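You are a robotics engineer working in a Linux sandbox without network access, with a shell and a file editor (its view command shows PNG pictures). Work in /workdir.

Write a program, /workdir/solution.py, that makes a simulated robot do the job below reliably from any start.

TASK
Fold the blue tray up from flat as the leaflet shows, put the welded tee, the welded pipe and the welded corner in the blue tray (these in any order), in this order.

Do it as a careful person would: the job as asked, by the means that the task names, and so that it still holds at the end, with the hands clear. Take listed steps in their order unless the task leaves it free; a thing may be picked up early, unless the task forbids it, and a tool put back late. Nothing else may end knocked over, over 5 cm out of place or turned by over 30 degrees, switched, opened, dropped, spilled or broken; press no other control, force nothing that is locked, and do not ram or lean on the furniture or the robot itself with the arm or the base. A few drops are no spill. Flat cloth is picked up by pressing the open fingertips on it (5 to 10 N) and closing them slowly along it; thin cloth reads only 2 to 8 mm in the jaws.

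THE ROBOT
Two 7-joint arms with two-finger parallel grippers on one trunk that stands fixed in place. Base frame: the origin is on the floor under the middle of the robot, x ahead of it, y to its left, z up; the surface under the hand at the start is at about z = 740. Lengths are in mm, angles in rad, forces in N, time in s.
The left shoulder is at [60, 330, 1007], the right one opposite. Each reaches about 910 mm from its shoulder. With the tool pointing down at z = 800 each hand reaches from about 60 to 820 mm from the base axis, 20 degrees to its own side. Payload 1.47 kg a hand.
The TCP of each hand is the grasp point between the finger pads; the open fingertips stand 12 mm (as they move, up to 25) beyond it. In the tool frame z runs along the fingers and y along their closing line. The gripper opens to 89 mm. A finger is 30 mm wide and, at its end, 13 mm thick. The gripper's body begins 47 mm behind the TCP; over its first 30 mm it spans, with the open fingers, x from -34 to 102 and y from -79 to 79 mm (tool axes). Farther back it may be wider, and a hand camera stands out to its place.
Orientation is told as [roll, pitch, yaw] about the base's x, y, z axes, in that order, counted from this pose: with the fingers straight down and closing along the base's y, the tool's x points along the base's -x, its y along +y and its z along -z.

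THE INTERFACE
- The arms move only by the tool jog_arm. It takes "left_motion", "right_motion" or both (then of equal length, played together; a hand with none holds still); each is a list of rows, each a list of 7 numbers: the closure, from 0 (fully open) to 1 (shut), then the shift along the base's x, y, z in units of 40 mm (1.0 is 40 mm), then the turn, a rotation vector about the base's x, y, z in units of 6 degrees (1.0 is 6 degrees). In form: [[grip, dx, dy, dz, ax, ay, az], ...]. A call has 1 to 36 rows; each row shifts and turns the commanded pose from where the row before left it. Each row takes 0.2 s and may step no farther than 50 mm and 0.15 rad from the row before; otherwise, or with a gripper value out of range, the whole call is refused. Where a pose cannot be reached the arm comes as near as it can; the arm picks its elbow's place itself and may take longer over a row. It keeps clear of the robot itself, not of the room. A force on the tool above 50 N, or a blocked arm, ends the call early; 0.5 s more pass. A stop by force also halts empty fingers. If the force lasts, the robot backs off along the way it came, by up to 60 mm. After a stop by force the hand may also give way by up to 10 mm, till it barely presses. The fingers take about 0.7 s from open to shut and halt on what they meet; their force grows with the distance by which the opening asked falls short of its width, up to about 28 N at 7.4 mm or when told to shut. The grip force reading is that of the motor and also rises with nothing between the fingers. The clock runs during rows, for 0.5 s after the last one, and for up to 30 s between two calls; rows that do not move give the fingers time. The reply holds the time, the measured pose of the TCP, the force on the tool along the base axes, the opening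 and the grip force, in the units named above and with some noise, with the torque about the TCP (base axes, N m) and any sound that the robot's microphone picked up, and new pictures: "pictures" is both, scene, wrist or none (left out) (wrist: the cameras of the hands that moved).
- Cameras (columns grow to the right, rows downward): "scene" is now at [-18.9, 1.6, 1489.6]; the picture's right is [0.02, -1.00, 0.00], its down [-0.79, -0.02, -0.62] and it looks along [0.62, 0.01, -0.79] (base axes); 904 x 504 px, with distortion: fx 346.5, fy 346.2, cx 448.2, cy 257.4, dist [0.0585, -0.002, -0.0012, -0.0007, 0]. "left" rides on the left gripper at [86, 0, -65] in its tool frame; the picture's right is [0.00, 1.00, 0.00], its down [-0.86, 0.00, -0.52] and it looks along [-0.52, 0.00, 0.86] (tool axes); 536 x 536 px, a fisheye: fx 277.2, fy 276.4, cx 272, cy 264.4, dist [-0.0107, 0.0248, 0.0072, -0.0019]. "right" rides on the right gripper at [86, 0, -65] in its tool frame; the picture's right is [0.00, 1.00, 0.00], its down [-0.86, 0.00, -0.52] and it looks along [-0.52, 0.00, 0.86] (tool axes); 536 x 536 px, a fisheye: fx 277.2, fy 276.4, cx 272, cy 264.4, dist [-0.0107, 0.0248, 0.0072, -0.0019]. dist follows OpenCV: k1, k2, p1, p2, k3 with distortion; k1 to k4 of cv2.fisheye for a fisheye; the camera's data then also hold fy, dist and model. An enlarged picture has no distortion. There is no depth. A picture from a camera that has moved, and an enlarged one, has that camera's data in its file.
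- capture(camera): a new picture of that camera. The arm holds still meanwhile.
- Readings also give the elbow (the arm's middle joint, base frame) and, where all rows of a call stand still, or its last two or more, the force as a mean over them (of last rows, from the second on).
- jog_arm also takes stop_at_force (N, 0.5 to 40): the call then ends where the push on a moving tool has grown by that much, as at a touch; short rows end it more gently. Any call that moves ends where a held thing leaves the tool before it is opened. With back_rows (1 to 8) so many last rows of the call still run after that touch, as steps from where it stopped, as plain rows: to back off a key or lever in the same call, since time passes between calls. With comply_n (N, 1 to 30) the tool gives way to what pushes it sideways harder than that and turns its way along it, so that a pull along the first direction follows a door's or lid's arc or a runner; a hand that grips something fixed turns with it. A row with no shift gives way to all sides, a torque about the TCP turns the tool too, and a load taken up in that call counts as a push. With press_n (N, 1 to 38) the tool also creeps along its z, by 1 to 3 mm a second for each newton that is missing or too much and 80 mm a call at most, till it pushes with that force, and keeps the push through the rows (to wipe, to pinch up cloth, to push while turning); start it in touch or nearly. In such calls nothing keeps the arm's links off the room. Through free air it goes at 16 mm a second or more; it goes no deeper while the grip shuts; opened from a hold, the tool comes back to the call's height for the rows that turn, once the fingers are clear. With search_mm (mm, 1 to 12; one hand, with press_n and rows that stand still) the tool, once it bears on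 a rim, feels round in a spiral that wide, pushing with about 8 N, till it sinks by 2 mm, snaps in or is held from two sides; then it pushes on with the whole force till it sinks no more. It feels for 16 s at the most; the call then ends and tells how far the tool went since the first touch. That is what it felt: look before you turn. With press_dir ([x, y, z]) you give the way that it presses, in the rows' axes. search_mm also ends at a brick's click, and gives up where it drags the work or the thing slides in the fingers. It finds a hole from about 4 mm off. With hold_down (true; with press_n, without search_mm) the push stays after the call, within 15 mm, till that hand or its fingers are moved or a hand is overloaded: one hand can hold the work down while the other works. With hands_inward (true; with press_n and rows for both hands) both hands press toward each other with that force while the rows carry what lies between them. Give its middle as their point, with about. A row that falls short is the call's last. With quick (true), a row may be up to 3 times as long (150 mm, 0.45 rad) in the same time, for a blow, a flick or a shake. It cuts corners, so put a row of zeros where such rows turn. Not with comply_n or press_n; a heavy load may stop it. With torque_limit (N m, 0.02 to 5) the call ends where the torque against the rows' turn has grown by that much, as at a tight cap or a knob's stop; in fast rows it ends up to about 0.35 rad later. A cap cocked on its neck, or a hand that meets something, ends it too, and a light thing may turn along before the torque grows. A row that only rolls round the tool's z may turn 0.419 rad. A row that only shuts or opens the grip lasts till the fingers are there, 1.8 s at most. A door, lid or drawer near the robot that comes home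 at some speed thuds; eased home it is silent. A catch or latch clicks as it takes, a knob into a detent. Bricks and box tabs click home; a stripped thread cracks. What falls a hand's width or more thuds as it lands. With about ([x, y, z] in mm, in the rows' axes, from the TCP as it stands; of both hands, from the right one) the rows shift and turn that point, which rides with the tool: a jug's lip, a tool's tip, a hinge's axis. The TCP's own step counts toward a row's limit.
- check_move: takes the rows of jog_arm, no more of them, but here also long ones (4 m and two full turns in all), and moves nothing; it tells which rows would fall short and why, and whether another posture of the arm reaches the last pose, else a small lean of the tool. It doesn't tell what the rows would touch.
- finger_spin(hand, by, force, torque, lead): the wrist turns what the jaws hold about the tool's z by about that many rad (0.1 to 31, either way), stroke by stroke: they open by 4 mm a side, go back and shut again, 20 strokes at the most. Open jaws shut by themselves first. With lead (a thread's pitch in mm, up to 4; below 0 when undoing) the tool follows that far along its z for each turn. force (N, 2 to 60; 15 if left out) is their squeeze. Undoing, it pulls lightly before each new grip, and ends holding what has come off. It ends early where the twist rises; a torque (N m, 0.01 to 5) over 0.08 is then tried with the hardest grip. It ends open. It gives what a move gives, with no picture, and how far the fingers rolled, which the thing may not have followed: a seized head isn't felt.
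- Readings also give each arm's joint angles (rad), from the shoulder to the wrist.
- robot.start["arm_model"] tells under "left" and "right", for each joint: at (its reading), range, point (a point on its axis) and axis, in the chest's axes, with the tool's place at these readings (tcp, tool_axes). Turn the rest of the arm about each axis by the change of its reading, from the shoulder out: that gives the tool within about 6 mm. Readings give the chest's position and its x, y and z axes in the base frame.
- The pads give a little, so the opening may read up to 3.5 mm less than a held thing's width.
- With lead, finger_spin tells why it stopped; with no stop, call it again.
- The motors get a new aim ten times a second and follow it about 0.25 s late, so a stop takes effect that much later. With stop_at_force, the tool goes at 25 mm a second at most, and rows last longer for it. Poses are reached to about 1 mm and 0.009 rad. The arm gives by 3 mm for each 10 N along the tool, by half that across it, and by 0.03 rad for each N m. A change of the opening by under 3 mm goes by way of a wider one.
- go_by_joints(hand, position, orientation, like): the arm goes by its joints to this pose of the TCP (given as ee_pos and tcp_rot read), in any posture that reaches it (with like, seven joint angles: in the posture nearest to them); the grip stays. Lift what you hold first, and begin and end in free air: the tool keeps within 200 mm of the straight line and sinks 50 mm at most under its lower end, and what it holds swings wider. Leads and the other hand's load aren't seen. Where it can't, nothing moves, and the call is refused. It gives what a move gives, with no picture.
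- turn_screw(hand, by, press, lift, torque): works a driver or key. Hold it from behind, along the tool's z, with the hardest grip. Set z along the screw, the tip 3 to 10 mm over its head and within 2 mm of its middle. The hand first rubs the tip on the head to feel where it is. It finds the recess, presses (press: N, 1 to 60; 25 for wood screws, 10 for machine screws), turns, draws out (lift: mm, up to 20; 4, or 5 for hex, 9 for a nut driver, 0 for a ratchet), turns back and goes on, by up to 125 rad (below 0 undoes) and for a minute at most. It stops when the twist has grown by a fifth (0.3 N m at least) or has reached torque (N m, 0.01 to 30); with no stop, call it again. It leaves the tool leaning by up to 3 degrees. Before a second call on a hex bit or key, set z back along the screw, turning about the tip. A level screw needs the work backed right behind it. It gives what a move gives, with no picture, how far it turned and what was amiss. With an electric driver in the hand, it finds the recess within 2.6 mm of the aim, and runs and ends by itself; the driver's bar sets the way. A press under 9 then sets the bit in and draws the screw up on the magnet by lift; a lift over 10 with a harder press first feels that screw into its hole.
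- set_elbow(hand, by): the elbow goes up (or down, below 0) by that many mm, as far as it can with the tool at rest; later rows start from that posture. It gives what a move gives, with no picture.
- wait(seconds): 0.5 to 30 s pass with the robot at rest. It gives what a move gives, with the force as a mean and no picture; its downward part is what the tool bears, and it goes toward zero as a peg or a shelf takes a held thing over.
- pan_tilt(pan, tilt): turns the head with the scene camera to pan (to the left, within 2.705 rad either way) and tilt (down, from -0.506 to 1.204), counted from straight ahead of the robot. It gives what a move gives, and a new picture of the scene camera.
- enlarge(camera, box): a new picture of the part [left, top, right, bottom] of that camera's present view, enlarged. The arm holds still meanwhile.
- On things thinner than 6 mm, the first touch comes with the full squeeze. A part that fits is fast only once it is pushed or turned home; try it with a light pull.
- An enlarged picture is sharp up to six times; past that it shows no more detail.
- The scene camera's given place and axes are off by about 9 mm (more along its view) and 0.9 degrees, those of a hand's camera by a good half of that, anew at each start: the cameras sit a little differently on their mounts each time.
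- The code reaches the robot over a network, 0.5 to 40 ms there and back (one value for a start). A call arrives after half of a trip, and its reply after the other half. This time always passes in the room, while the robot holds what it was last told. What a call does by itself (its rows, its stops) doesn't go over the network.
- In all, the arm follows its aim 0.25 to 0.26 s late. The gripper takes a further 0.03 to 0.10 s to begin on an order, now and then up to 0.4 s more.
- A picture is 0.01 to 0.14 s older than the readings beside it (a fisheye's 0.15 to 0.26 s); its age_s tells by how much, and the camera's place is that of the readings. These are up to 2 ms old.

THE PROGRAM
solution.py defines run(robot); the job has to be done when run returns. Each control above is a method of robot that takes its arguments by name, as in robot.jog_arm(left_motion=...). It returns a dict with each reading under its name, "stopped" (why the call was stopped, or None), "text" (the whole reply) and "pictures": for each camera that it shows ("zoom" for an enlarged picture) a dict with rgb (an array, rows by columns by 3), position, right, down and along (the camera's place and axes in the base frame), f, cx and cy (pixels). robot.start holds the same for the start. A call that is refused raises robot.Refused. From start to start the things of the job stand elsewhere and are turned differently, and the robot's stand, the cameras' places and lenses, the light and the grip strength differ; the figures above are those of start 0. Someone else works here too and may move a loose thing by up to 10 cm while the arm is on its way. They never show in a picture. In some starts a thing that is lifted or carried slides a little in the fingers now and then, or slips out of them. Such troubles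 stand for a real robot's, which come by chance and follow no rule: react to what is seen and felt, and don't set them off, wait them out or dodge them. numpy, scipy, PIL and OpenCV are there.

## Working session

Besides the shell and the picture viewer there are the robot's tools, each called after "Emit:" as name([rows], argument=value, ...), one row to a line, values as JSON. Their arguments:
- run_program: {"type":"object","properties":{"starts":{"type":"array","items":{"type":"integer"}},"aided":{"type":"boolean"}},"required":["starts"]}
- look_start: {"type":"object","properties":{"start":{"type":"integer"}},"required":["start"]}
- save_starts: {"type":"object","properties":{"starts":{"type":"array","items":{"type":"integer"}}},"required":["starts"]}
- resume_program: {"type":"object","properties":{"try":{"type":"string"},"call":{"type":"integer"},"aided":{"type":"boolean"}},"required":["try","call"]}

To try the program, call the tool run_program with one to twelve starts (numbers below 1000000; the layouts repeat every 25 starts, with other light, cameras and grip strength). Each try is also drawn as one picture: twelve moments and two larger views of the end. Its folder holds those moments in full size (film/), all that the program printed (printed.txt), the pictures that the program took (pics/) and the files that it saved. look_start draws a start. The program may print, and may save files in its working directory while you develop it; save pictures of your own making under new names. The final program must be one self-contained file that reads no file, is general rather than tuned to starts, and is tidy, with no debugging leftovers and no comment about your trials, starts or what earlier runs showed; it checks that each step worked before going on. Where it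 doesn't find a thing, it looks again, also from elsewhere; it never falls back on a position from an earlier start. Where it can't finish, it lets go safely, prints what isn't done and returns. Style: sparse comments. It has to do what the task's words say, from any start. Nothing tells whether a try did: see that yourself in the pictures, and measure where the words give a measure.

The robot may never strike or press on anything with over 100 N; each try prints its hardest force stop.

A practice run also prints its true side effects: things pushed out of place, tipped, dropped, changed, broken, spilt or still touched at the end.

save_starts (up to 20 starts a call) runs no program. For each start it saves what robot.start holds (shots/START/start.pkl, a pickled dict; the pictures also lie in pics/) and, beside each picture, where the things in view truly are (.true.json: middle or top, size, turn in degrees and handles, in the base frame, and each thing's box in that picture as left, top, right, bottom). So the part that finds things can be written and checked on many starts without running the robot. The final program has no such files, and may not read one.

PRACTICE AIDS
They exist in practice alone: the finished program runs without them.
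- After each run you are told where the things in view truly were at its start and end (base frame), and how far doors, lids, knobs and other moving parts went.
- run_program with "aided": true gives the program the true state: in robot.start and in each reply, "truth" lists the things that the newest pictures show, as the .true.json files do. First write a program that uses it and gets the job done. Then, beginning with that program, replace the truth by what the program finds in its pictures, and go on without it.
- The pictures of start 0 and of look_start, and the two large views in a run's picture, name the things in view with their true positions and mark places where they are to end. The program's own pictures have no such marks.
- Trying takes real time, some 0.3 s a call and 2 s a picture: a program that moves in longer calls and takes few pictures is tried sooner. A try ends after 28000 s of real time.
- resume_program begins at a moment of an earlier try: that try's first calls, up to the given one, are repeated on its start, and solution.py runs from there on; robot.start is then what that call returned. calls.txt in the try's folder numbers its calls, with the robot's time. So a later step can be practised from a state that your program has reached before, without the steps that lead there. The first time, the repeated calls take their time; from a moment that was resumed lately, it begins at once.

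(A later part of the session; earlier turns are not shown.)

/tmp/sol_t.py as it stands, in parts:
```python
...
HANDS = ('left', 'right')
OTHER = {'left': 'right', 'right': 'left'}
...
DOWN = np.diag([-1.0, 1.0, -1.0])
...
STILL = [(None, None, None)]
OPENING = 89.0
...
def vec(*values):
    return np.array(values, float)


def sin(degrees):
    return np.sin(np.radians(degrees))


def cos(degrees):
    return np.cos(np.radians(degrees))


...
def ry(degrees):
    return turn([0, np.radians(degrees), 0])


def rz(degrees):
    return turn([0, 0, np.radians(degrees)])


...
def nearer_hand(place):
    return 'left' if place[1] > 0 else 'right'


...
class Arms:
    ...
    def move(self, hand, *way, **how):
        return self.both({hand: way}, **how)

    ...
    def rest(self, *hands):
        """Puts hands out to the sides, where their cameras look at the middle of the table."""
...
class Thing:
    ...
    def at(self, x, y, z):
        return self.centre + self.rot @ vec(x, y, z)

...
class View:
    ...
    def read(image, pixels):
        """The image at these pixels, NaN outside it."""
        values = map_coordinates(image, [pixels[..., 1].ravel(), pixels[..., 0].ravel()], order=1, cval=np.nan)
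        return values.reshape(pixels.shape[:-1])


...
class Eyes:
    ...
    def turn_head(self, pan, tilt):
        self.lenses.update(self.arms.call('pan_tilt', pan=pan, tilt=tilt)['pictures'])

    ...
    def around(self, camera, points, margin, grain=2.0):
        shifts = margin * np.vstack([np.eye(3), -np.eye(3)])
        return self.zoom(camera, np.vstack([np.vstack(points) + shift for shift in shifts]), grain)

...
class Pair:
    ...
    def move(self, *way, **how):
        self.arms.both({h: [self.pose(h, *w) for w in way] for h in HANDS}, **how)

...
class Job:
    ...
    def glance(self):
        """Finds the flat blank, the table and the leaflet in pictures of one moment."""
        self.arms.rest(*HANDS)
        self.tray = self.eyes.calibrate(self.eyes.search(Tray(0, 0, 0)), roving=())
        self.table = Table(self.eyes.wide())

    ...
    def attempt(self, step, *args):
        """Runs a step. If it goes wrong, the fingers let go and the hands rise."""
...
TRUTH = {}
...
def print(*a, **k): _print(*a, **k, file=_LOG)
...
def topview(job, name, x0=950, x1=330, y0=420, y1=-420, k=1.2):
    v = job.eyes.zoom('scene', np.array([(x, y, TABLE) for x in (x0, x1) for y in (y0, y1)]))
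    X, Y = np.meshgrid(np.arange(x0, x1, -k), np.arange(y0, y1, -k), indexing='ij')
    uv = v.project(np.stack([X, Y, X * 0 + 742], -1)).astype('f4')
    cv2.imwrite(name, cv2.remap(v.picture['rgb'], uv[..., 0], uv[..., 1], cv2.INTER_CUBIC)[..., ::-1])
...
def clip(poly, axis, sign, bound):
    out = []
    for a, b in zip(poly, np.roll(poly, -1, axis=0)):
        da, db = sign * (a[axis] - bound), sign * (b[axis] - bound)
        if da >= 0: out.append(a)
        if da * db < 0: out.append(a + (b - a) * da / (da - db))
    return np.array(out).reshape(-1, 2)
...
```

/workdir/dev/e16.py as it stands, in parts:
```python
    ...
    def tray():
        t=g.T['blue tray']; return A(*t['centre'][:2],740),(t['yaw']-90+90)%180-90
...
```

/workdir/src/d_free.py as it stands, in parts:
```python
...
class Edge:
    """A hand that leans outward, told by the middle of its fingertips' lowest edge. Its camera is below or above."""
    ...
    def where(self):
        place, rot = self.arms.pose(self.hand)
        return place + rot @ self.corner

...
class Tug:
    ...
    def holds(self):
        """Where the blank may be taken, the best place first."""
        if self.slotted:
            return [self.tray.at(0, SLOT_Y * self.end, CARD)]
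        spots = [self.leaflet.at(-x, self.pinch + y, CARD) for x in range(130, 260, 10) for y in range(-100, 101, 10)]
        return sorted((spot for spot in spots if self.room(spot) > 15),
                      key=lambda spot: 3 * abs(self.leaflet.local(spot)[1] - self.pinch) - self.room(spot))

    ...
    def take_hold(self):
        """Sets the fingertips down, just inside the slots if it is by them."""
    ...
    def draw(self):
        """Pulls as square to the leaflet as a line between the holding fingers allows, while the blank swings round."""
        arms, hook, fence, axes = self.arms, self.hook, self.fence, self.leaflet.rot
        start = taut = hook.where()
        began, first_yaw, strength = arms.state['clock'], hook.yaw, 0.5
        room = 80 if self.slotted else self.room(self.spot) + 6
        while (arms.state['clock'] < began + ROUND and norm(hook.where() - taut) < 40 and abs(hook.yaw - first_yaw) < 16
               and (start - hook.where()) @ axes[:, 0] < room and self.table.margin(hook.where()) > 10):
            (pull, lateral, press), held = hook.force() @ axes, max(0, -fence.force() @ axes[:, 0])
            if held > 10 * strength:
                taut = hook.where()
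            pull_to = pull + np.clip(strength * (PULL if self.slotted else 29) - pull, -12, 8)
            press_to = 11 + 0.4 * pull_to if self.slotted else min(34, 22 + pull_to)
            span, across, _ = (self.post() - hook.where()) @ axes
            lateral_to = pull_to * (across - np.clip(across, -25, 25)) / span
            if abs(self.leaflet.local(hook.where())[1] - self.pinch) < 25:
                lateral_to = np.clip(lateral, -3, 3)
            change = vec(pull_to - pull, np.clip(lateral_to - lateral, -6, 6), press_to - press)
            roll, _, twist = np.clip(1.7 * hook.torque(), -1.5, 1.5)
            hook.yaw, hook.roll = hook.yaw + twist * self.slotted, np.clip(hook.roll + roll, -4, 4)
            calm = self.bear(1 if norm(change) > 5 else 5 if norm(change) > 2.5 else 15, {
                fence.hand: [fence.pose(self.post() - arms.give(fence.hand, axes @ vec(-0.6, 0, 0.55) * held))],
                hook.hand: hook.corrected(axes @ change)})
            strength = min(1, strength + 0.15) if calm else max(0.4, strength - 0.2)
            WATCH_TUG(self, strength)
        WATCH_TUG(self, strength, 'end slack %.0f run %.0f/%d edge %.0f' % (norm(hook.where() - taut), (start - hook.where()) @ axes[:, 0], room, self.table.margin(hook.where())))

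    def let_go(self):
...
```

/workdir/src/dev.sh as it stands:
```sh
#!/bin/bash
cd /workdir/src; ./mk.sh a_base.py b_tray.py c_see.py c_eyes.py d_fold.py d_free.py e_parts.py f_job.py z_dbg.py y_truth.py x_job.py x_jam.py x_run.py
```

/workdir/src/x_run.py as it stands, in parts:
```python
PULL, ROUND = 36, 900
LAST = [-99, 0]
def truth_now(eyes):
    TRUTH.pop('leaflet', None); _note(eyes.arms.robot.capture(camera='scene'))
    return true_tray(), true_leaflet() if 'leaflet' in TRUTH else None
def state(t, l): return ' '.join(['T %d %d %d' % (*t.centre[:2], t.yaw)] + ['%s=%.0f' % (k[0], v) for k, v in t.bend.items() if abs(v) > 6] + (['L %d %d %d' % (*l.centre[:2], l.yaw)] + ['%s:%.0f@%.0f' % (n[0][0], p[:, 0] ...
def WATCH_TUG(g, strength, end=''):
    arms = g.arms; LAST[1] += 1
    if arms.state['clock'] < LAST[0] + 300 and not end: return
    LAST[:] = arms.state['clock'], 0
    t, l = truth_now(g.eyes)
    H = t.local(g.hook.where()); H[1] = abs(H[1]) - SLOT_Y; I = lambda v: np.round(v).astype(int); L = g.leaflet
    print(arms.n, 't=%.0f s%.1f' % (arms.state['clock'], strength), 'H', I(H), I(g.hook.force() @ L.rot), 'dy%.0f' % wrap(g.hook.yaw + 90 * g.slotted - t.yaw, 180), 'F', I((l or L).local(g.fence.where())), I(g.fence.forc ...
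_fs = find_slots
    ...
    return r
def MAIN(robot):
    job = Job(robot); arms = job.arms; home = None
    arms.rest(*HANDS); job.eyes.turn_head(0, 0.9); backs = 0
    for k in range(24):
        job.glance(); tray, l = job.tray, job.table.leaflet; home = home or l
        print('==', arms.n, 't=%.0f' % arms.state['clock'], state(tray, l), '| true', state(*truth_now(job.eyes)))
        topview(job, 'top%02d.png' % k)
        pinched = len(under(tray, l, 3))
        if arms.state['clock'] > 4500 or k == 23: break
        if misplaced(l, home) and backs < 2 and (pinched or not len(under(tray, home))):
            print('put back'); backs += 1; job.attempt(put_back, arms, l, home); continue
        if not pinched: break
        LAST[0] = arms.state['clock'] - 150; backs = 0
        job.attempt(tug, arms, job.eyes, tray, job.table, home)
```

```bash
cd /workdir/runs; for d in 087_start4 089_start0 089_start9 090_start9 090_start18 090_start22; do echo "#### $d"; cut -c1-150 $d/log.txt | grep -v '>> ' | sed 's/stopped in row.*commanded pose is//' | awk 'NR<=9 || /^==/' | head -17; done
```

```text
#### 087_start4
   cal {'scene': [-0.34, -0.29, 0.44, -4.88, -3.63, -3.74], 'left': [-1.09, 0.01, 0.16, 10.23, -3.86, 7.9], 'right': [-0.43, 1.0, 0.56, -0.76, 6.37, -
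== 10 t=11 T 569 -12 51 L 767 -30 9 e:2@3 i:13@-85 | true T 574 -3 53
   slots [  1.3 108.4] -1.9
   slots [  1.8 113.5] -1.5
   slots [  2.1 114.6] -1.1
   STOP 23 (left hand): passed its limit at 50 N 
  > 23 stopped (left hand): the force on the tool passed its limit at 50 N (the readings are from after the stop); the commanded pose is now the measu
23 t=41 s0.4 H [-6  2  3] [ 3 -1  0] dy-1 F [-19  96   9] [-2  0  3] T 561 6 55 L 765 -8 12 i:10@-76
   STOP 24 in row 2 (left hand): the held thing left the tool
== 63 t=88 T 572 -10 57 L 784 -38 18 i:4@-54 | true T 578 0 58
== 101 t=147 T 538 0 59 L 778 -17 9 | true T 538 4 59
#### 089_start0
== 11 t=13 T 614 -26 -15 ear=-21 L 750 -85 0 w:16@107 e:20@157 | true T 618 -36 -16
19 t=41 s0.7 H [-87 -55   2] [ 5  0 20] dy15 F [-17 131   8] [-1  1  0] e12 d-0 T 619 -35 -16 L 755 -97 0 w:18@110 e:23@162
47 t=162 s1.0 H [-100  -64    1] [21  1 40] dy17 F [-16 134   6] [-16   4   5] e25 d-6 T 603 -37 -19 L 748 -104 1 w:14@114 e:22@160
== 79 t=222 T 592 -20 -20 ear=-29 L 736 -92 0 w:14@115 e:19@156 | true T 597 -32 -21
93 t=258 s1.0 H [-85 -61   1] [15 -3 40] dy21 F [-23 147   8] [0 0 0] e-10 d2 T 597 -31 -21 L 742 -106 0 w:14@117 e:23@162
121 t=367 s1.0 H [-92 -67   0] [23  1 38] dy22 F [-14 151   8] [-23   4   6] e13 d-0 T 578 -28 -22 L 731 -106 1 w:9@123 e:19@162
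   STOP 127 (right hand): passed its limit at 50 N 
   STOP 129 in row 3 (right hand): passed its limit at 50 N 
   STOP 130 in row 3 (right hand): passed its limit at 50 N 
== 151 t=432 T 549 95 -21 wall=-15 wall=-15 outer=-11 inner=12 L 644 31 -14 w:32@23 e:31@160 e:4@-86 | true T 506 138 -25
== 202 t=512 T 452 161 -34 L 646 43 -14 | true T 453 161 -35
#### 089_start9
== 11 t=16 T 562 163 -44 ear=-17 L 750 97 5 e:16@94 i:38@192 | true T 564 167 -44
24 t=47 s0.7 H [-5  1  1] [ 7  2 18] dy1 F [-16  31  10] [-13   0   6] e10 d0 T 562 151 -45 L 750 82 6 e:20@98 i:43@191
== 68 t=102 T 568 138 -43 ear=-19 L 752 73 3 e:17@94 i:37@192 | true T 570 142 -43
87 t=140 s1.0 H [-9  1 -1] [22 -2 25] dy-0 F [-14  25  12] [-15  -2   9] e-31 d-3 T 564 126 -43 L 745 61 4 e:22@99 i:39@193
115 t=240 s1.0 H [-9  2  0] [28 -3 21] dy1 F [-8 33 13] [-25  -5  12] e5 d-2 T 535 157 -47 L 737 82 10 e:14@99 i:47@191
== 157 t=344 T 498 172 -54 L 762 101 27 i:43@183 | true T 497 178 -54
170 t=375 s0.7 H [3 2 1] [ 7  0 14] dy0 F [-24 138   9] [-15   4   8] e40 d-0 T 489 172 -54
== 213 t=480 T 478 185 -64 L 765 82 29 i:37@183 | true T 474 193 -64
#### 090_start9
== 11 t=16 T 562 163 -44 ear=-17 L 750 97 5 e:15@94 i:38@192 | true T 564 167 -44
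25 t=44 s0.7 H [0 2 1] [10  6 10] dy0 F [ -2 137  16] [-6 -2  4] e-5 T 576 167 -45 
54 t=82 s1.0 H [-68  67 -23] [ 4  3 11] dy5 F [ -1 137  14] [-7  1  7] e-37 T 578 164 -45 end slack 42 run 96/110 edge 43
== 74 t=103 T 582 160 -44 ear=-21 L 760 95 1 e:18@93 i:35@193 | true T 584 164 -43
102 t=148 s1.0 H [-8  2  1] [32 13 19] dy1 F [ -6 131  15] [-22  -7  14] e-25 T 590 155 -45 
130 t=277 s1.0 H [-8  2  1] [29 12 21] dy1 F [ -8 124  15] [-26 -12  15] e-15 T 585 149 -47 
164 t=403 s1.0 H [-8  2  2] [30 13 22] dy1 F [ -8 122  15] [-25 -13  14] e-13 T 572 139 -52 
194 t=528 s1.0 H [-8  3  2] [31 13 20] dy1 F [ -8 122  15] [-29 -11  17] e-10 T 565 132 -55 
214 t=660 s1.0 H [-8  2  1] [30 14 20] dy1 F [ -8 122  15] [-27 -12  15] e-8 T 557 129 -57 
== 247 t=730 T 568 145 -56 L 770 71 0 i:31@164 | true T 569 148 -56
== 360 t=996 T 563 154 -68 outer=7 inner=-23 L 784 47 2 i:25@171 | true T 562 156 -68
#### 090_start18
== 10 t=8 T 549 54 -59 ear=-38 L 722 -116 7 e:35@160 o:34@201 s:39@207 i:48@208 | true T 551 49 -59
24 t=36 s0.7 H [-1  2  2] [18  4  9] dy0 F [ -6 138  15] [-16   1   9] e16 T 556 49 -60 
48 t=170 s1.0 H [-6  2  0] [31  0 18] dy-0 F [ -8 136  13] [-28   0  16] e20 T 554 47 -61 
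64 t=301 s1.0 H [-7  2  0] [32  1 20] dy1 F [ -8 136  13] [-31  -2  17] e20 T 553 46 -62 
80 t=421 s1.0 H [-8  2  0] [32  1 20] dy0 F [ -9 136  12] [-29  -1  15] e19 T 552 46 -62 
98 t=547 s1.0 H [-7  6  0] [29 -1 20] dy7 F [ -9 136  12] [-30   0  18] e2 T 552 48 -62 
120 t=673 s1.0 H [-16  26   0] [16 -4 26] dy21 F [ -6 138  12] [-27   1  16] e-1 T 554 53 -62 
139 t=698 s1.0 H [-56  82   0] [15 -5 23] dy24 F [-11 150  12] [-16   0   8] e-17 T 559 57 -61 L 725 -127 5 w:0@123 e:48@170 o:36@204 s:33@210 end sla
  > 153 right hand out of reach, approached as far as the arm can: row 7 (row 7: joint 2, 7 at its end (1 is at the shoulder); short by 8.0 mm and 0.0
== 160 t=721 T 560 69 -63 L 722 -120 4 e:49@169 o:37@204 s:37@209 | true T 562 65 -63
== 347 t=1685 T 529 115 -50 L 763 -105 20 e:14@208 | true T 529 113 -50
== 483 t=2031 T 485 159 -58 L 799 -86 20 | true T 485 158 -58
#### 090_start22
== 11 t=15 T 588 38 -49 L 783 -12 7 e:13@67 i:45@175 | true T 591 28 -50
25 t=42 s0.7 H [-2  2  2] [12  5 12] dy2 F [ -3 131  14] [-11   1   5] e10 T 597 35 -53 
63 t=171 s1.0 H [-7  3  1] [30 10 22] dy1 F [-10 122  13] [-27  -9  12] e0 T 578 23 -57 
87 t=297 s1.0 H [-7  3  1] [30  8 20] dy0 F [ -9 121  12] [-26  -9  12] e-2 T 571 22 -59 
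107 t=420 s1.0 H [-7  2  1] [31  8 20] dy1 F [-11 120  12] [-28 -10  14] e-2 T 564 22 -60 
125 t=546 s1.0 H [-6  2  1] [31  8 19] dy1 F [-10 121  12] [-26 -11  12] e-3 T 560 22 -61 
STOP STOP STOP STOP 160 t=633 s1.0 H [-38  52   0] [2 2 9] dy-1 F [  0 133  15] [-4  0  2] e-39 T 574 25 -60 end slack 43 run 91/110 edge 57
== 181 t=655 T 575 35 -59 L 796 -39 6 i:30@157 | true T 575 25 -60
209 t=705 s1.0 H [-5  2  1] [28  5 20] dy2 F [-10 133   9] [-22  -4   6] e6 T 582 29 -64 
== 349 t=1616 T 565 41 -68 inner=-13 L 807 -60 8 i:22@170 | true T 563 34 -69
== 512 t=2576 T 569 53 -74 inner=-16 L 823 -71 11 i:17@170 | true T 565 49 -75
```

```bash
cd /workdir/src; cp x_run.py ../dev/x_run_091.py; cp d_free.py ../dev/d_free_091.py; python3 - <<'E'
s=open('x_run.py').read()
s=s[:s.index('def MAIN')].replace('PULL, ROUND = 36, 900','PULL, ROUND = 28, 260').replace('LAST[0] + 300','LAST[0] + 25')
s=s.replace("state(t, l), end)","state(t, l), 'P', I(g.hook.where() @ L.rot), (TRUTH['leaflet']['tilt'], TRUTH['leaflet']['foot_top_z']) if l else '', end)\n    if end or LAST[2] % 4 == 0: cv2.imwrite('w%03d.png' % arms.n, g.eyes.around('scene', [L.at(0, g.pinch, 0)], 200).picture['rgb'][..., ::-1])\n    LAST[2] += 1").replace('LAST = [-99, 0]','LAST = [-99, 0, 0]').replace("LAST[:] = arms","LAST[:2] = arms")
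s+='''
class High(Tug):
    def post(self, gap=0, height=14):
        return self.leaflet.at(165 * sin(27) - gap, np.clip(self.pinch, -148, 148), 165 * cos(27) + (height - 14) * .3)
    def plan(self):
        arms, back = self.arms, self.leaflet.rot[:, 0]
        out = self.tray.rot[:, 1] * self.end
        self.spot = self.holds()[0]
        hand = nearer_hand(400 * out - self.post())
        self.hook = Edge(arms, hand, out, 22, 58); self.fence = Edge(arms, OTHER[hand], -back, 58, OPENING, False)
def MAIN(robot):
    job = Job(robot); arms = job.arms
    arms.rest(*HANDS); job.eyes.turn_head(0, 0.9)
    job.glance(); tray, l = job.tray, job.table.leaflet; home = l
    print('==', arms.n, 't=%.0f' % arms.state['clock'], state(tray, l), '| true', state(*truth_now(job.eyes)))
    try:
        c = l.at(0, 210, 0)
        arms.move('left', (vec(520, c[1] + 130, 950), rz(105) @ DOWN, 0), (None, rz(210) @ DOWN, None))
        R = rz(-55) @ ry(-65) @ rz(-90) @ DOWN
        arms.move('left', (c + (-60, 170, 160), R, None), (c + (-45, 130, 92), R, None), *STILL * 2)
        cv2.imwrite('side.png', job.eyes.around('left', [l.at(8, 210, 5)], 22).picture['rgb'][..., ::-1])
        arms.move('left', (c + (-60, 170, 190), R, None))
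    except Trouble as e: print(e)
    arms.rest(*HANDS)
    g = High(arms, job.eyes, tray, job.table, home)
    def go(): g.take_hold(); g.draw(); g.let_go()
    job.attempt(go)
    job.glance(); tray, l = job.tray, job.table.leaflet
    print('==', arms.n, 't=%.0f' % arms.state['clock'], state(tray, l), '| true', state(*truth_now(job.eyes)))
    topview(job, 'top01.png')
'''
open('x_run.py','w').write(s)
s=open('d_free.py').read()
s=s.replace("room = 80 if self.slotted","room = 130 if self.slotted")
open('d_free.py','w').write(s)
E
./dev.sh; cd ..; python3 dev/mock.py 091_start9 60 15 2>&1 | tail -15 | cut -c1-200
```

```text
== 11 t=8 T 562 163 -44 ear=-17 L 750 97 5 e:16@94 i:38@192 | true T 564 167 -44
>> 18 go
31 t=24 s0.7 H [23 -6  5] [-22   2  15] dy1 F [ 75 148 147] [0 0 0] e3 r-2 T 564 167 -44 P [519  37 745]  
```

Emit:
run_program(starts=[22,9,21,3], aided=true)

```text
start 22: the program ran to its end; ended at 255 s after 153 calls; force stops 0; side effects: none; picture: runs/092_start22/film.png
truly, at the start (base frame, mm): blue tray middle [597.0, 22.0, 743.0], turned -138.0 degrees; welded tee middle [548.0, 405.0, 758.0], turned -66.0 degrees; blue tray inside top [599.0, 19.0, 745.0], turned -138.0 degrees; welded pipe middle [683.0, -272.0, 760.0], turned 153.0 degrees; welded corner middle [650.0, -200.0, 758.0], turned -83.0 degrees; blue tray left front ear middle [632.0, 184.0, 741.0], turned to 0.0 degrees (shut 90.0, open 0.0); blue tray front wall middle [531.0, 95.0, 741.0], turned to 1.6 degrees (shut 90.0, open 0.0); blue tray left outer wall middle [700.0, 116.0, 744.0], turned to 0.5 degrees (shut 90.0, open 0.0); blue tray left wall top middle [726.0, 139.0, 744.0], turned to 1.0 degrees (shut 90.0, open 0.0); blue tray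 left inner wall middle [752.0, 162.0, 746.0], turned to 1.0 degrees (shut 90.0, open 0.0); blue tray right front ear middle [432.0, 3.0, 742.0], turned to 0.1 degrees (shut 90.0, open 0.0); blue tray right inner wall middle [441.0, -118.0, 743.0], turned to 0.0 degrees (shut 90.0, open 0.0); blue tray left back ear middle [761.0, 41.0, 746.0], turned to 1.1 degrees (shut 90.0, open 0.0); blue tray right wall top middle [467.0, -95.0, 743.0], turned to 0.0 degrees (shut 90.0, open 0.0); blue tray back wall middle [662.0, -51.0, 746.0], turned to -1.0 degrees (shut 90.0, open 0.0); blue tray right outer wall middle [493.0, -72.0, 743.0], turned to -0.0 degrees (shut 90.0, open 0.0)
truly, at the end (base frame, mm): blue tray middle [566.0, 52.0, 743.0], turned -143.0 degrees; welded tee middle [548.0, 405.0, 758.0], turned -66.0 degrees; blue tray inside top [568.0, 48.0, 744.0], turned -143.0 degrees; welded pipe middle [683.0, -272.0, 760.0], turned 153.0 degrees; welded corner middle [650.0, -200.0, 758.0], turned -83.0 degrees; long apron middle [604.0, -651.0, 767.0], turned 0.0 degrees; long apron middle [604.0, -697.0, 767.0], turned 0.0 degrees; blue tray left front ear middle [615.0, 210.0, 742.0], turned to 0.5 degrees (shut 90.0, open 0.0); long rib middle [604.0, -743.0, 767.0], turned 0.0 degrees; blue tray front wall middle [507.0, 130.0, 742.0], turned to 1.0 degrees (shut 90.0, open 0.0); long rib middle [604.0, -789.0, 767.0], turned 0.0 degrees; blue tray right back ear middle [517.0, -107.0, 744.0], turned to -0.2 degrees (shut 90.0, open 0.0)
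truly, parts that move: blue tray left front ear turns from 90 (shut) to 0 (open) degrees: 0 at the start, 0 to 0.5 on the way, 0.5 at the end; blue tray front wall turns from 90 (shut) to 0 (open) degrees: 1.6 at the start, 0.3 to 2.2 on the way, 1 at the end; blue tray left outer wall turns from 90 (shut) to 0 (open) degrees: 0.5 at the start, -0.8 to 1.1 on the way, 0.8 at the end; blue tray left wall top turns from 90 (shut) to 0 (open) degrees: 1 at the start, -2.1 to 3.9 on the way, 0.5 at the end; blue tray left inner wall turns from 90 (shut) to 0 (open) degrees: 1 at the start, -7.8 to 1 on the way, 0.2 at the end; blue tray right front ear turns from 90 (shut) to 0 (open) degrees: 0.1 at the start, 0 to 6.4 on the way, 1 at the end; blue tray right inner wall turns from 90 (shut) to 0 (open) degrees: 0 at the start, -0.4 to 2.2 on the way, 0.6 at the end; blue tray left back ear turns from 90 (shut) to 0 (open) degrees: 1.1 at the start, -0.5 to 3.2 on the way, 1.1 at the end
== 143 t=240 T 566 59 -51 ear=-12 L 751 -18 1 e:17@85 i:45@185 | true T 566 52 -53

start 9: the program ran to its end; ended at 296 s after 122 calls; force stops 0; side effects: none; picture: runs/092_start9/film.png
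truly, at the start (base frame, mm): blue tray middle [564.0, 167.0, 742.0], turned -134.0 degrees; welded tee middle [512.0, 396.0, 758.0], turned -21.0 degrees; blue tray inside top [566.0, 165.0, 744.0], turned -134.0 degrees; welded pipe middle [649.0, -130.0, 760.0], turned -80.0 degrees; welded corner middle [604.0, -58.0, 758.0], turned -148.0 degrees; blue tray left front ear middle [588.0, 332.0, 742.0], turned to -0.0 degrees (shut 90.0, open 0.0); blue tray right inner wall middle [418.0, 17.0, 742.0], turned to -0.0 degrees (shut 90.0, open 0.0); blue tray front wall middle [493.0, 236.0, 742.0], turned to 0.8 degrees (shut 90.0, open 0.0); blue tray right back ear middle [539.0, 3.0, 745.0], turned to -0.0 degrees (shut 90.0, open 0.0); blue tray right wall top middle [442.0, 42.0, 742.0], turned to -0.0 degrees (shut 90.0, open 0.0); blue tray right outer wall middle [466.0, 67.0, 742.0], turned to 0.1 degrees (shut 90.0, open 0.0); blue tray left outer wall middle [661.0, 268.0, 744.0], turned to 2.7 degrees (shut 90.0, open 0.0); blue tray left wall top middle [685.0, 293.0, 745.0], turned to -0.6 degrees (shut 90.0, open 0.0); blue tray left inner wall middle [709.0, 318.0, 746.0], turned to -1.3 degrees (shut 90.0, open 0.0); blue tray right front ear middle [400.0, 138.0, 742.0], turned to 0.4 degrees (shut 90.0, open 0.0); blue tray back wall middle [634.0, 99.0, 745.0], turned to 2.2 degrees (shut 90.0, open 0.0)
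truly, at the end (base frame, mm): blue tray middle [544.0, 158.0, 742.0], turned -140.0 degrees; welded tee middle [512.0, 396.0, 758.0], turned -21.0 degrees; blue tray inside top [547.0, 155.0, 744.0], turned -140.0 degrees; welded pipe middle [649.0, -130.0, 760.0], turned -80.0 degrees; welded corner middle [604.0, -58.0, 758.0], turned -148.0 degrees; blue tray left front ear middle [585.0, 319.0, 742.0], turned to 0.1 degrees (shut 90.0, open 0.0); blue tray front wall middle [481.0, 233.0, 742.0], turned to 0.9 degrees (shut 90.0, open 0.0); blue tray left outer wall middle [651.0, 248.0, 743.0], turned to 0.9 degrees (shut 90.0, open 0.0); blue tray left wall top middle [678.0, 270.0, 744.0], turned to 0.4 degrees (shut 90.0, open 0.0); blue tray left inner wall middle [704.0, 292.0, 744.0], turned to -0.0 degrees (shut 90.0, open 0.0); long apron middle [604.0, -751.0, 767.0], turned 0.0 degrees; blue tray right front ear middle [378.0, 145.0, 742.0], turned to 1.1 degrees (shut 90.0, open 0.0); long apron middle [604.0, -797.0, 767.0], turned 0.0 degrees
truly, parts that move: blue tray left front ear turns from 90 (shut) to 0 (open) degrees: -0 at the start, -0 to 0.1 on the way, 0.1 at the end; blue tray right inner wall turns from 90 (shut) to 0 (open) degrees: -0 at the start, -0 to -0 on the way, -0 at the end; blue tray front wall turns from 90 (shut) to 0 (open) degrees: 0.8 at the start, 0.6 to 1.7 on the way, 0.9 at the end; blue tray right back ear turns from 90 (shut) to 0 (open) degrees: -0 at the start, -0 to 5.2 on the way, 0.5 at the end; blue tray right wall top turns from 90 (shut) to 0 (open) degrees: -0 at the start, -0 to 0.4 on the way, 0.4 at the end; blue tray right outer wall turns from 90 (shut) to 0 (open) degrees: 0.1 at the start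, 0 to 5.3 on the way, -0 at the end; blue tray left outer wall turns from 90 (shut) to 0 (open) degrees: 2.7 at the start, 0.7 to 2.8 on the way, 0.9 at the end; blue tray left wall top turns from 90 (shut) to 0 (open) degrees: -0.6 at the start, -1.8 to 4.2 on the way, 0.4 at the end
== 111 t=282 T 543 155 -49 ear=-12 L 732 78 3 e:16@90 i:44@187 | true T 544 158 -50

start 21: the program ran to its end; ended at 182 s after 105 calls; force stops 2, the hardest at 50 N; side effects: none; picture: runs/092_start21/film.png
truly, at the start (base frame, mm): blue tray middle [599.0, 113.0, 743.0], turned -160.0 degrees; welded tee middle [627.0, 369.0, 758.0], turned 68.0 degrees; blue tray inside top [601.0, 109.0, 744.0], turned -160.0 degrees; welded pipe middle [649.0, -265.0, 760.0], turned -180.0 degrees; welded corner middle [643.0, -149.0, 758.0], turned 75.0 degrees; blue tray right front ear middle [439.0, 156.0, 743.0], turned to -0.0 degrees (shut 90.0, open 0.0); blue tray front wall middle [565.0, 205.0, 744.0], turned to -0.0 degrees (shut 90.0, open 0.0); blue tray right back ear middle [507.0, -25.0, 742.0], turned to 0.2 degrees (shut 90.0, open 0.0); blue tray right outer wall middle [468.0, 64.0, 742.0], turned to 0.3 degrees (shut 90.0, open 0.0); blue tray back wall middle [634.0, 21.0, 743.0], turned to 1.8 degrees (shut 90.0, open 0.0); blue tray right wall top middle [436.0, 52.0, 742.0], turned to -0.0 degrees (shut 90.0, open 0.0); leaflet middle [837.0, -17.0, 873.0], turned -92.0 degrees; blue tray right inner wall middle [403.0, 40.0, 742.0], turned to -0.0 degrees (shut 90.0, open 0.0); blue tray left front ear middle [692.0, 250.0, 745.0], turned to -0.0 degrees (shut 90.0, open 0.0); blue tray left outer wall middle [731.0, 162.0, 743.0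], turned to -0.2 degrees (shut 90.0, open 0.0)
truly, at the end (base frame, mm): blue tray middle [591.0, 119.0, 742.0], turned -167.0 degrees; welded tee middle [627.0, 369.0, 758.0], turned 68.0 degrees; blue tray inside top [592.0, 116.0, 743.0], turned -167.0 degrees; welded pipe middle [649.0, -265.0, 760.0], turned -180.0 degrees; welded corner middle [643.0, -149.0, 758.0], turned 75.0 degrees; blue tray right front ear middle [438.0, 183.0, 742.0], turned to 0.2 degrees (shut 90.0, open 0.0); blue tray front wall middle [569.0, 215.0, 742.0], turned to 0.4 degrees (shut 90.0, open 0.0); long apron middle [654.0, -701.0, 767.0], turned 0.0 degrees; blue tray left front ear middle [701.0, 244.0, 742.0], turned to 0.4 degrees (shut 90.0, open 0.0); long apron middle [654.0, -747.0, 767.0], turned 0.0 degrees
truly, parts that move: blue tray right front ear turns from 90 (shut) to 0 (open) degrees: -0 at the start, -0 to 3.9 on the way, 0.2 at the end; blue tray front wall turns from 90 (shut) to 0 (open) degrees: -0 at the start, -0 to 0.9 on the way, 0.4 at the end; blue tray right back ear turns from 90 (shut) to 0 (open) degrees: 0.2 at the start, -0.4 to 4.6 on the way, -0.4 at the end; blue tray right outer wall turns from 90 (shut) to 0 (open) degrees: 0.3 at the start, -3.4 to 5 on the way, -0 at the end; blue tray back wall turns from 90 (shut) to 0 (open) degrees: 1.8 at the start, -0.2 to 2 on the way, 0.1 at the end; blue tray right wall top turns from 90 (shut) to 0 (open) degrees: -0 at the start, -0.6 to 1.4 on the way, 0.4 at the end; blue tray right inner wall turns from 90 (shut) to 0 (open) degrees: -0 at the start, -0.6 to -0 on the way, -0.6 at the end; blue tray left front ear turns from 90 (shut) to 0 (open) degrees: -0 at the start, -0 to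 0.4 on the way, 0.4 at the end
== 97 t=168 T 584 121 -76 ear=-9 outer=-9 strip=10 inner=53 L 769 -38 9 e:16@109 o:19@171 s:26@173 i:60@175 | true T 591 119 -77 strip=32

start 3: the program ran to its end; ended at 365 s after 115 calls; force stops 0; side effects: none; picture: runs/092_start3/film.png
truly, at the start (base frame, mm): blue tray middle [519.0, -134.0, 742.0], turned -4.0 degrees; welded tee middle [482.0, 81.0, 758.0], turned -62.0 degrees; blue tray inside top [520.0, -130.0, 743.0], turned -4.0 degrees; welded pipe middle [589.0, -378.0, 760.0], turned -43.0 degrees; welded corner middle [481.0, -468.0, 758.0], turned -128.0 degrees; blue tray left back ear middle [391.0, -28.0, 742.0], turned to 0.1 degrees (shut 90.0, open 0.0); blue tray back wall middle [526.0, -36.0, 741.0], turned to -0.0 degrees (shut 90.0, open 0.0); blue tray left outer wall middle [380.0, -124.0, 741.0], turned to -0.2 degrees (shut 90.0, open 0.0); blue tray left wall top middle [345.0, -122.0, 741.0], turned to -0.1 degrees (shut 90.0, open 0.0); blue tray right back ear middle [660.0, -47.0, 742.0], turned to 0.7 degrees (shut 90.0, open 0.0); blue tray left inner wall middle [311.0, -119.0, 741.0], turned to -0.1 degrees (shut 90.0, open 0.0); blue tray left front ear middle [378.0, -221.0, 742.0], turned to -0.1 degrees (shut 90.0, open 0.0); blue tray right outer wall middle [659.0, -144.0, 743.0], turned to 1.9 degrees (shut 90.0, open 0.0); blue tray front wall middle [513.0, -232.0, 742.0], turned to 0.1 degrees (shut 90.0, open 0.0); blue tray right wall top middle [694.0, -146.0, 744.0], turned to 0.1 degrees (shut 90.0, open 0.0); leaflet middle [792.0, -156.0, 873.0], turned -94.0 degrees
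truly, at the end (base frame, mm): blue tray middle [499.0, -136.0, 741.0], turned -3.0 degrees; welded tee middle [482.0, 81.0, 758.0], turned -62.0 degrees; blue tray inside top [499.0, -132.0, 743.0], turned -3.0 degrees; welded pipe middle [589.0, -378.0, 760.0], turned -43.0 degrees; welded corner middle [481.0, -468.0, 758.0], turned -128.0 degrees; blue tray front wall middle [493.0, -234.0, 742.0], turned to 0.1 degrees (shut 90.0, open 0.0); blue tray left front ear middle [359.0, -225.0, 742.0], turned to 1.3 degrees (shut 90.0, open 0.0); blue tray right front ear middle [628.0, -240.0, 742.0], turned to 0.0 degrees (shut 90.0, open 0.0); blue tray left outer wall middle [359.0, -128.0, 742.0], turned to 0.6 degrees (shut 90.0, open 0.0); blue tray left wall top middle [324.0, -126.0, 742.0], turned to -0.2 degrees (shut 90.0, open 0.0); blue tray left inner wall middle [290.0, -124.0, 742.0], turned to -0.1 degrees (shut 90.0, open 0.0)
truly, parts that move: blue tray left back ear turns from 90 (shut) to 0 (open) degrees: 0.1 at the start, 0 to 3.6 on the way, 1.2 at the end; blue tray back wall turns from 90 (shut) to 0 (open) degrees: -0 at the start, -0.1 to 0.2 on the way, 0.1 at the end; blue tray left outer wall turns from 90 (shut) to 0 (open) degrees: -0.2 at the start, -0.2 to 4.4 on the way, 0.6 at the end; blue tray left wall top turns from 90 (shut) to 0 (open) degrees: -0.1 at the start, -0.2 to -0.1 on the way, -0.2 at the end; blue tray right back ear turns from 90 (shut) to 0 (open) degrees: 0.7 at the start, 0.7 to 0.9 on the way, 0.9 at the end; blue tray left inner wall turns from 90 (shut) to 0 (open) degrees: -0.1 at the start, -0.1 to -0.1 on the way, -0.1 at the end; blue tray left front ear turns from 90 (shut) to 0 (open) degrees: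 -0.1 at the start, -0.1 to 3.2 on the way, 1.3 at the end; blue tray right outer wall turns from 90 (shut) to 0 (open) degrees: 1.9 at the start, 1.9 to 6 on the way, 3.9 at the end
== 102 t=352 T 500 -138 -93 outer=9 inner=-25 L 683 -151 -3 i:51@3 | true T 499 -136 87 strip=11
```

```bash
cd /workdir/runs; for s in 22 9 21 3; do echo "#### $s"; cut -c1-200 092_start$s/log.txt | grep -v '>> ' | sed 's/stopped in row.*commanded pose is//' | head -14; done; python3 - <<E
import cv2,glob,numpy as np
a=[cv2.resize(cv2.imread(f'092_start{s}/side.png'),(420,420)) for s in (22,9,3)]
b=[cv2.resize(cv2.imread(sorted(glob.glob(f'092_start{s}/w*.png'))[-2]),(420,300)) for s in (22,9,3)]
cv2.imwrite('/tmp/a.png',np.vstack([np.hstack(a),np.hstack(b)]))
E
```

```text
#### 22
== 11 t=15 T 588 38 -49 L 783 -13 7 e:13@67 i:45@175 | true T 590 30 -51
31 t=66 s0.7 H [-6  2  1] [ 5  1 17] dy0 F [ 76 163 147] [-1 -1  2] e28 r0 T 584 32 -52 L 789 -30 9 e:7@78 i:45@177 P [492 -87 741] (2, [740.0, 1011.0]) 
50 t=92 s1.0 H [-8  2  0] [18  4 32] dy-1 F [ 85 165 148] [-15  -2  12] e-37 r0 T 568 26 -53 L 778 -39 9 e:3@78 i:42@177 P [473 -88 740] (4, [740.0, 1019.0]) 
56 t=118 s1.0 H [-9  1  0] [15  1 33] dy-1 F [ 84 166 154] [-18  -3  18] e-26 r-0 T 561 24 -52 inner=-8 L 774 -41 8 i:34@180 P [467 -89 740] (8, [740.0, 1028.0]) 
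70 t=146 s1.0 H [-8  1 -1] [27  7 25] dy-1 F [ 87 165 155] [-24  -3  22] e-26 r-3 T 556 21 -52 outer=6 inner=-7 L 773 -45 9 i:34@181 P [462 -93 739] (9, [740.0, 1032.0]) 
82 t=172 s1.0 H [-13  13  -1] [14  2 27] dy4 F [ 87 166 157] [-19  -6  22] e-24 r-4 T 557 20 -52 ear=6 ear=6 outer=7 inner=-8 L 779 -48 10 i:32@183 P [451 -95 739] (10, [740.0, 1034.0]) 
105 t=197 s1.0 H [-32  52  -2] [19  2 28] dy9 F [ 84 165 154] [-17  -3  19] e-30 r-4 T 561 28 -50 inner=-7 L 772 -39 7 i:31@186 P [414 -97 738] (8, [740.0, 1030.0]) 
122 t=218 s1.0 H [-47  86  -3] [16  7 29] dy15 F [ 84 166 155] [-15  -3  17] e-22 r-4 T 564 33 -50 inner=-7 L 771 -39 6 e:2@95 i:33@188 P [381 -99 737] (8, [740.0, 1029.0]) end slack 8 run 113/130 edg
== 143 t=240 T 566 59 -51 ear=-12 L 751 -18 1 e:17@85 i:45@185 | true T 566 52 -53
#### 9
== 11 t=15 T 562 163 -44 ear=-17 L 750 97 5 e:16@94 i:38@192 | true T 564 167 -44
31 t=67 s0.7 H [6 1 0] [ 9  3 16] dy-0 F [ 78 147 147] [-4  0  2] e48 r0 T 560 163 -44 L 749 98 6 e:18@97 i:40@192 P [499  41 740] (2, [740.0, 1011.0]) 
48 t=105 s1.0 H [-2  2 -1] [24  7 24] dy-0 F [ 80 149 150] [-17  -3  15] e-11 r-1 T 551 158 -44 L 741 91 5 e:15@98 i:36@193 P [484  43 739] (4, [740.0, 1017.0]) 
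54 t=133 s1.0 H [-3  2 -1] [24  6 24] dy-0 F [ 79 149 151] [-20  -5  17] e-14 r-3 T 548 156 -44 L 739 90 4 e:12@97 i:31@194 P [479  43 739] (4, [740.0, 1019.0]) 
64 t=160 s1.0 H [-7  4 -2] [26  7 23] dy4 F [ 80 149 151] [-20  -5  18] e-17 r-4 T 547 155 -44 ear=-6 L 737 88 4 e:13@98 i:33@194 P [474  42 738] (4, [740.0, 1019.0]) 
72 t=195 s1.0 H [-7  7 -3] [24  6 25] dy9 F [ 79 148 151] [-21  -6  17] e-25 r-4 T 546 154 -45 ear=-7 L 735 88 3 e:13@94 i:32@192 P [470  42 737] (5, [740.0, 1020.0]) 
81 t=227 s1.0 H [-7  9 -3] [25  6 25] dy13 F [ 80 149 151] [-22  -6  18] e-23 r-4 T 545 154 -45 ear=-7 L 734 86 3 e:13@96 i:32@193 P [467  40 737] (5, [740.0, 1021.0]) 
89 t=258 s1.0 H [-8 12 -2] [24  5 23] dy18 F [ 80 150 152] [-18  -8  18] e-11 r-4 T 544 152 -46 L 739 82 4 e:10@101 i:32@193 P [462  39 738] (5, [740.0, 1022.0]) 
89 t=258 s1.0 H [-8 12 -2] [24  5 23] dy18 F [ 80 150 152] [-18  -8  18] e-11 r-4 T 544 152 -46 L 739 82 4 e:10@101 i:32@193 P [462  39 738] (5, [740.0, 1022.0]) end slack 3 run 39/130 edge 89
== 111 t=282 T 543 155 -49 ear=-12 L 732 78 3 e:16@90 i:44@187 | true T 544 158 -50
#### 21
== 10 t=9 T 595 106 -69 ear=-39 strip=13 inner=54 L 740 -20 -1 e:36@85 o:37@164 s:42@170 i:65@174 | true T 600 113 -70
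30 t=62 s0.7 H [0 2 0] [ 7  2 15] dy-0 F [ 78 138 147] [-2  0  0] e10 r0 T 592 113 -69 strip=61 L 737 -11 -1 e:50@87 o:38@163 s:39@169 i:65@173 P [493  89 740] (1, [740.0, 1011.0]) 
47 t=89 s1.0 H [-6  2  0] [25  2 23] dy2 F [ 79 144 149] [-11  -1   9] e24 r-1 T 579 108 -72 strip=64 L 742 -23 2 e:33@86 o:26@163 s:27@174 i:53@170 P [476  94 740] (2, [740.0, 1020.0]) 
59 t=115 s1.0 H [-9  1 -1] [24  1 26] dy1 F [ 83 157 148] [-12  -4   8] e11 r-2 T 566 99 -77 outer=-7 strip=62 L 766 -49 12 e:4@97 o:9@166 s:12@168 i:47@169 P [462  97 739] (4, [740.0, 1023.0]) 
STOP 72 t=140 s1.0 H [ -5  56 -10] [ 0  0 11] dy-2 F [ 69 152 145] [ 1  0 -1] e0 r-1 T 584 121 -76 strip=33 L 772 -32 8 e:12@106 o:13@169 s:18@172 i:64@174 P [428  99 730] (1, [740.0, 1008.0]) 
STOP 75 t=144 s1.0 H [ -5  61 -12] [-1 -4 19] dy-3 F [ 72 144 147] [0 0 1] e13 r-2 T 579 124 -75 strip=33 L 764 -26 7 e:15@106 o:14@169 s:19@172 i:65@174 P [418  98 728] (1, [740.0, 1009.0]) end slack
== 97 t=168 T 584 121 -76 ear=-9 outer=-9 strip=10 inner=53 L 769 -38 9 e:16@109 o:19@171 s:26@173 i:60@175 | true T 591 119 -77 strip=32
#### 3
== 11 t=15 T 521 -136 -93 outer=7 inner=-24 L 701 -152 -4 i:53@3 | true T 519 -134 86
31 t=70 s0.7 H [-3  2  1] [10  1 16] dy-0 F [ 78  -2 147] [-2  0  1] e33 r0 T 518 -133 86 strip=11 L 699 -147 -4 i:52@2 P [422 -99 741] (2, [740.0, 1011.0]) 
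46 t=99 s1.0 H [-4  2  0] [25  2 26] dy-1 F [ 79  -1 150] [-13   0  13] e-2 r1 T 511 -133 86 strip=9 L 695 -147 -4 i:51@2 P [ 415 -101  740] (4, [740.0, 1017.0]) 
52 t=127 s1.0 H [-5  2  0] [27  3 24] dy-1 F [ 79  -1 152] [-17  -2  16] e1 r2 T 508 -134 86 strip=8 L 694 -147 -4 i:49@0 P [ 412 -103  740] (4, [740.0, 1019.0]) 
56 t=160 s1.0 H [-3  2  0] [27  3 22] dy-2 F [ 80  -1 152] [-18   0  19] e-0 r2 T 506 -135 87 strip=8 L 693 -149 -3 i:48@4 P [ 411 -104  740] (5, [740.0, 1020.0]) 
60 t=192 s1.0 H [-4  2  1] [28  3 23] dy-2 F [ 79  -1 153] [-20  -1  20] e1 r2 T 505 -135 87 strip=7 L 693 -149 -3 i:48@4 P [ 409 -105  741] (5, [740.0, 1022.0]) 
65 t=225 s1.0 H [-3  2  1] [26  3 23] dy-2 F [ 79  -1 154] [-21  -1  22] e1 r2 T 503 -136 87 strip=6 L 693 -149 -3 i:46@3 P [ 408 -106  741] (6, [740.0, 1024.0]) 
69 t=258 s1.0 H [-3  2  1] [27  2 23] dy-2 F [ 80  -1 155] [-22  -1  23] e0 r2 T 502 -136 87 strip=6 L 692 -149 -3 i:46@3 P [ 406 -106  741] (6, [740.0, 1025.0]) 
73 t=290 s1.0 H [-4  2  0] [27  2 23] dy-2 F [ 80  -1 155] [-24  -1  27] e0 r2 T 501 -136 87 L 692 -149 -3 i:45@3 P [ 406 -106  740] (7, [740.0, 1026.0]) 
79 t=329 s1.0 H [-4  3  1] [27  1 22] dy-2 F [ 80  -1 156] [-25  -1  26] e-1 r2 T 501 -136 87 L 692 -149 -3 i:45@3 P [ 405 -106  741] (7, [740.0, 1026.0]) 
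80 t=329 s1.0 H [-4  3  1] [27  1 22] dy-2 F [ 80  -1 156] [-25  -1  26] e-1 r2 T 501 -136 87 L 692 -149 -3 i:45@3 P [ 405 -106  741] (7, [740.0, 1026.0]) end slack 1 run 18/130 edge 27
== 102 t=352 T 500 -138 -93 outer=9 inner=-25 L 683 -151 -3 i:51@3 | true T 499 -136 87 strip=11
```

View /tmp/a.png

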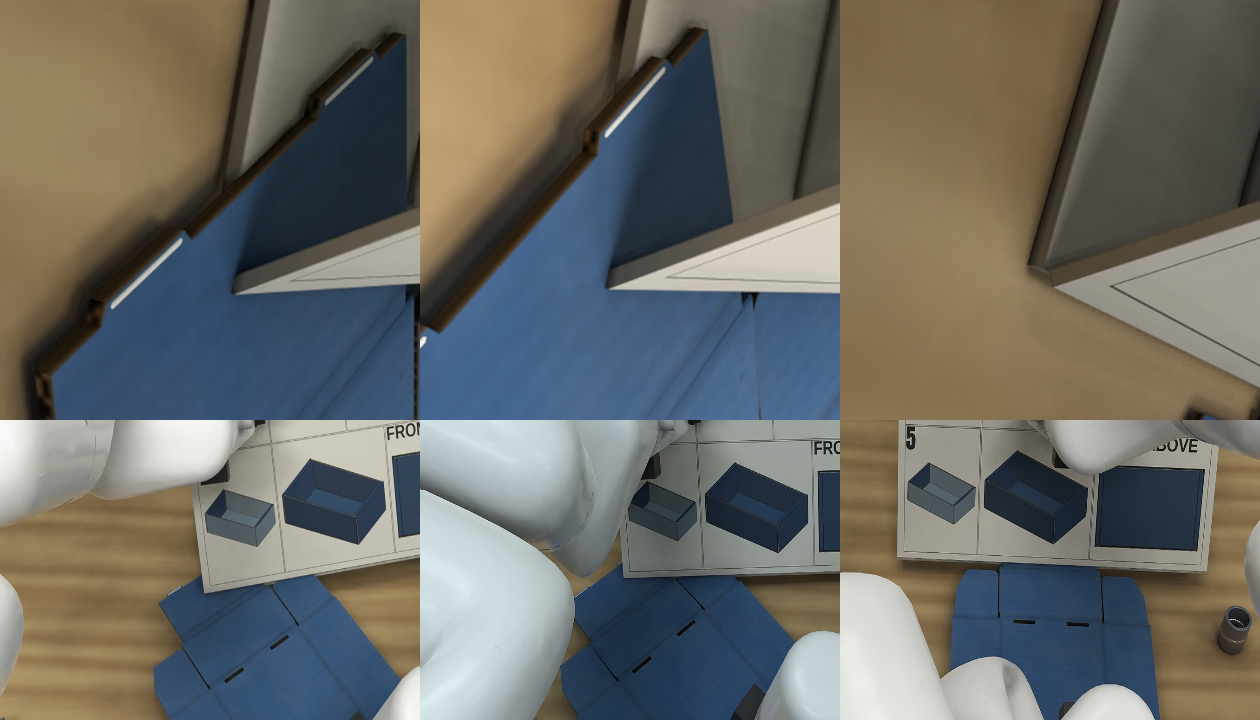

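```bash
cd /workdir; nproc; for d in runs/091_start{22,9,8,19} runs/092_start{22,9,21,3}; do echo $d $(stat -c %y $d/solution.py | cut -c12-19) $(stat -c %y $d/top0[01].png | cut -c12-19) $(stat -c %y $d/log.txt | cut -c12-19) $(stat -c %y $d/film.png | cut -c12-19); done; head -c 600 runs/091_start8/trace.txt; tail -3 runs/091_start8/calls.txt | cut -c1-200
```

```text
2
runs/091_start22 21:04:45 21:05:33 21:21:48 22:11:09 00:00:00
runs/091_start9 21:04:41 21:05:17 21:08:03 21:30:11 00:00:00
runs/091_start8 21:04:44 21:05:31 21:07:48 21:48:40 00:00:00
runs/091_start19 21:04:46 21:05:21 21:06:58 21:37:08 00:00:00
runs/092_start22 22:37:01 22:43:43 22:43:42 00:00:00
runs/092_start9 22:36:56 22:44:02 22:44:01 00:00:00
runs/092_start21 22:37:00 22:42:00 22:41:58 00:00:00
runs/092_start3 22:37:00 22:43:44 22:43:42 00:00:00
1 go_b l [440.1 459.8 259.8] [-0.1  0.1  0.1] w88.6 r [ 426.5 -179.5  335.5] [0.3 0.3 0.2] w88.9 | [-1.9  1.1  1.8  2.  -0.4  1.5 -2.8] [ 1.4 -0.5 -0.8  2.  -0.3  1.5 -2.4]
2 jog_ l [440.1 459.7 259.7] [ 0.1 -0.5  1. ] w88.6 r [ 426.5 -179.5  335.5] [ 0.4 -0.7 -0.4] w88.9 | [-1.9  1.1  1.8  2.  -0.4  1.5 -2.8] [ 1.4 -0.5 -0.8  2.  -0.3  1.5 -2.4]
3 go_b l [440.1 459.7 259.8] [ 0.4 -0.9 -0.1] w88.6 r [ 439.7 -460.6  259.8] [ 0.1 -0.1  0.8] w88.9 | [-1.9  1.1  1.8  2.  -0.4  1.5 -2.8] [-1.9  1.1  1.8  2.  -0.4  1.5 -2.8]
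4 jog_ l [440.1 459.7 259.7] [ 0.3  0.2 -0.6] w88.6 r [ 439.8 -459.9  259.6745 1364.0 s enlarge
746 1364.3 s capture
747 1364.4 s enlarge
```

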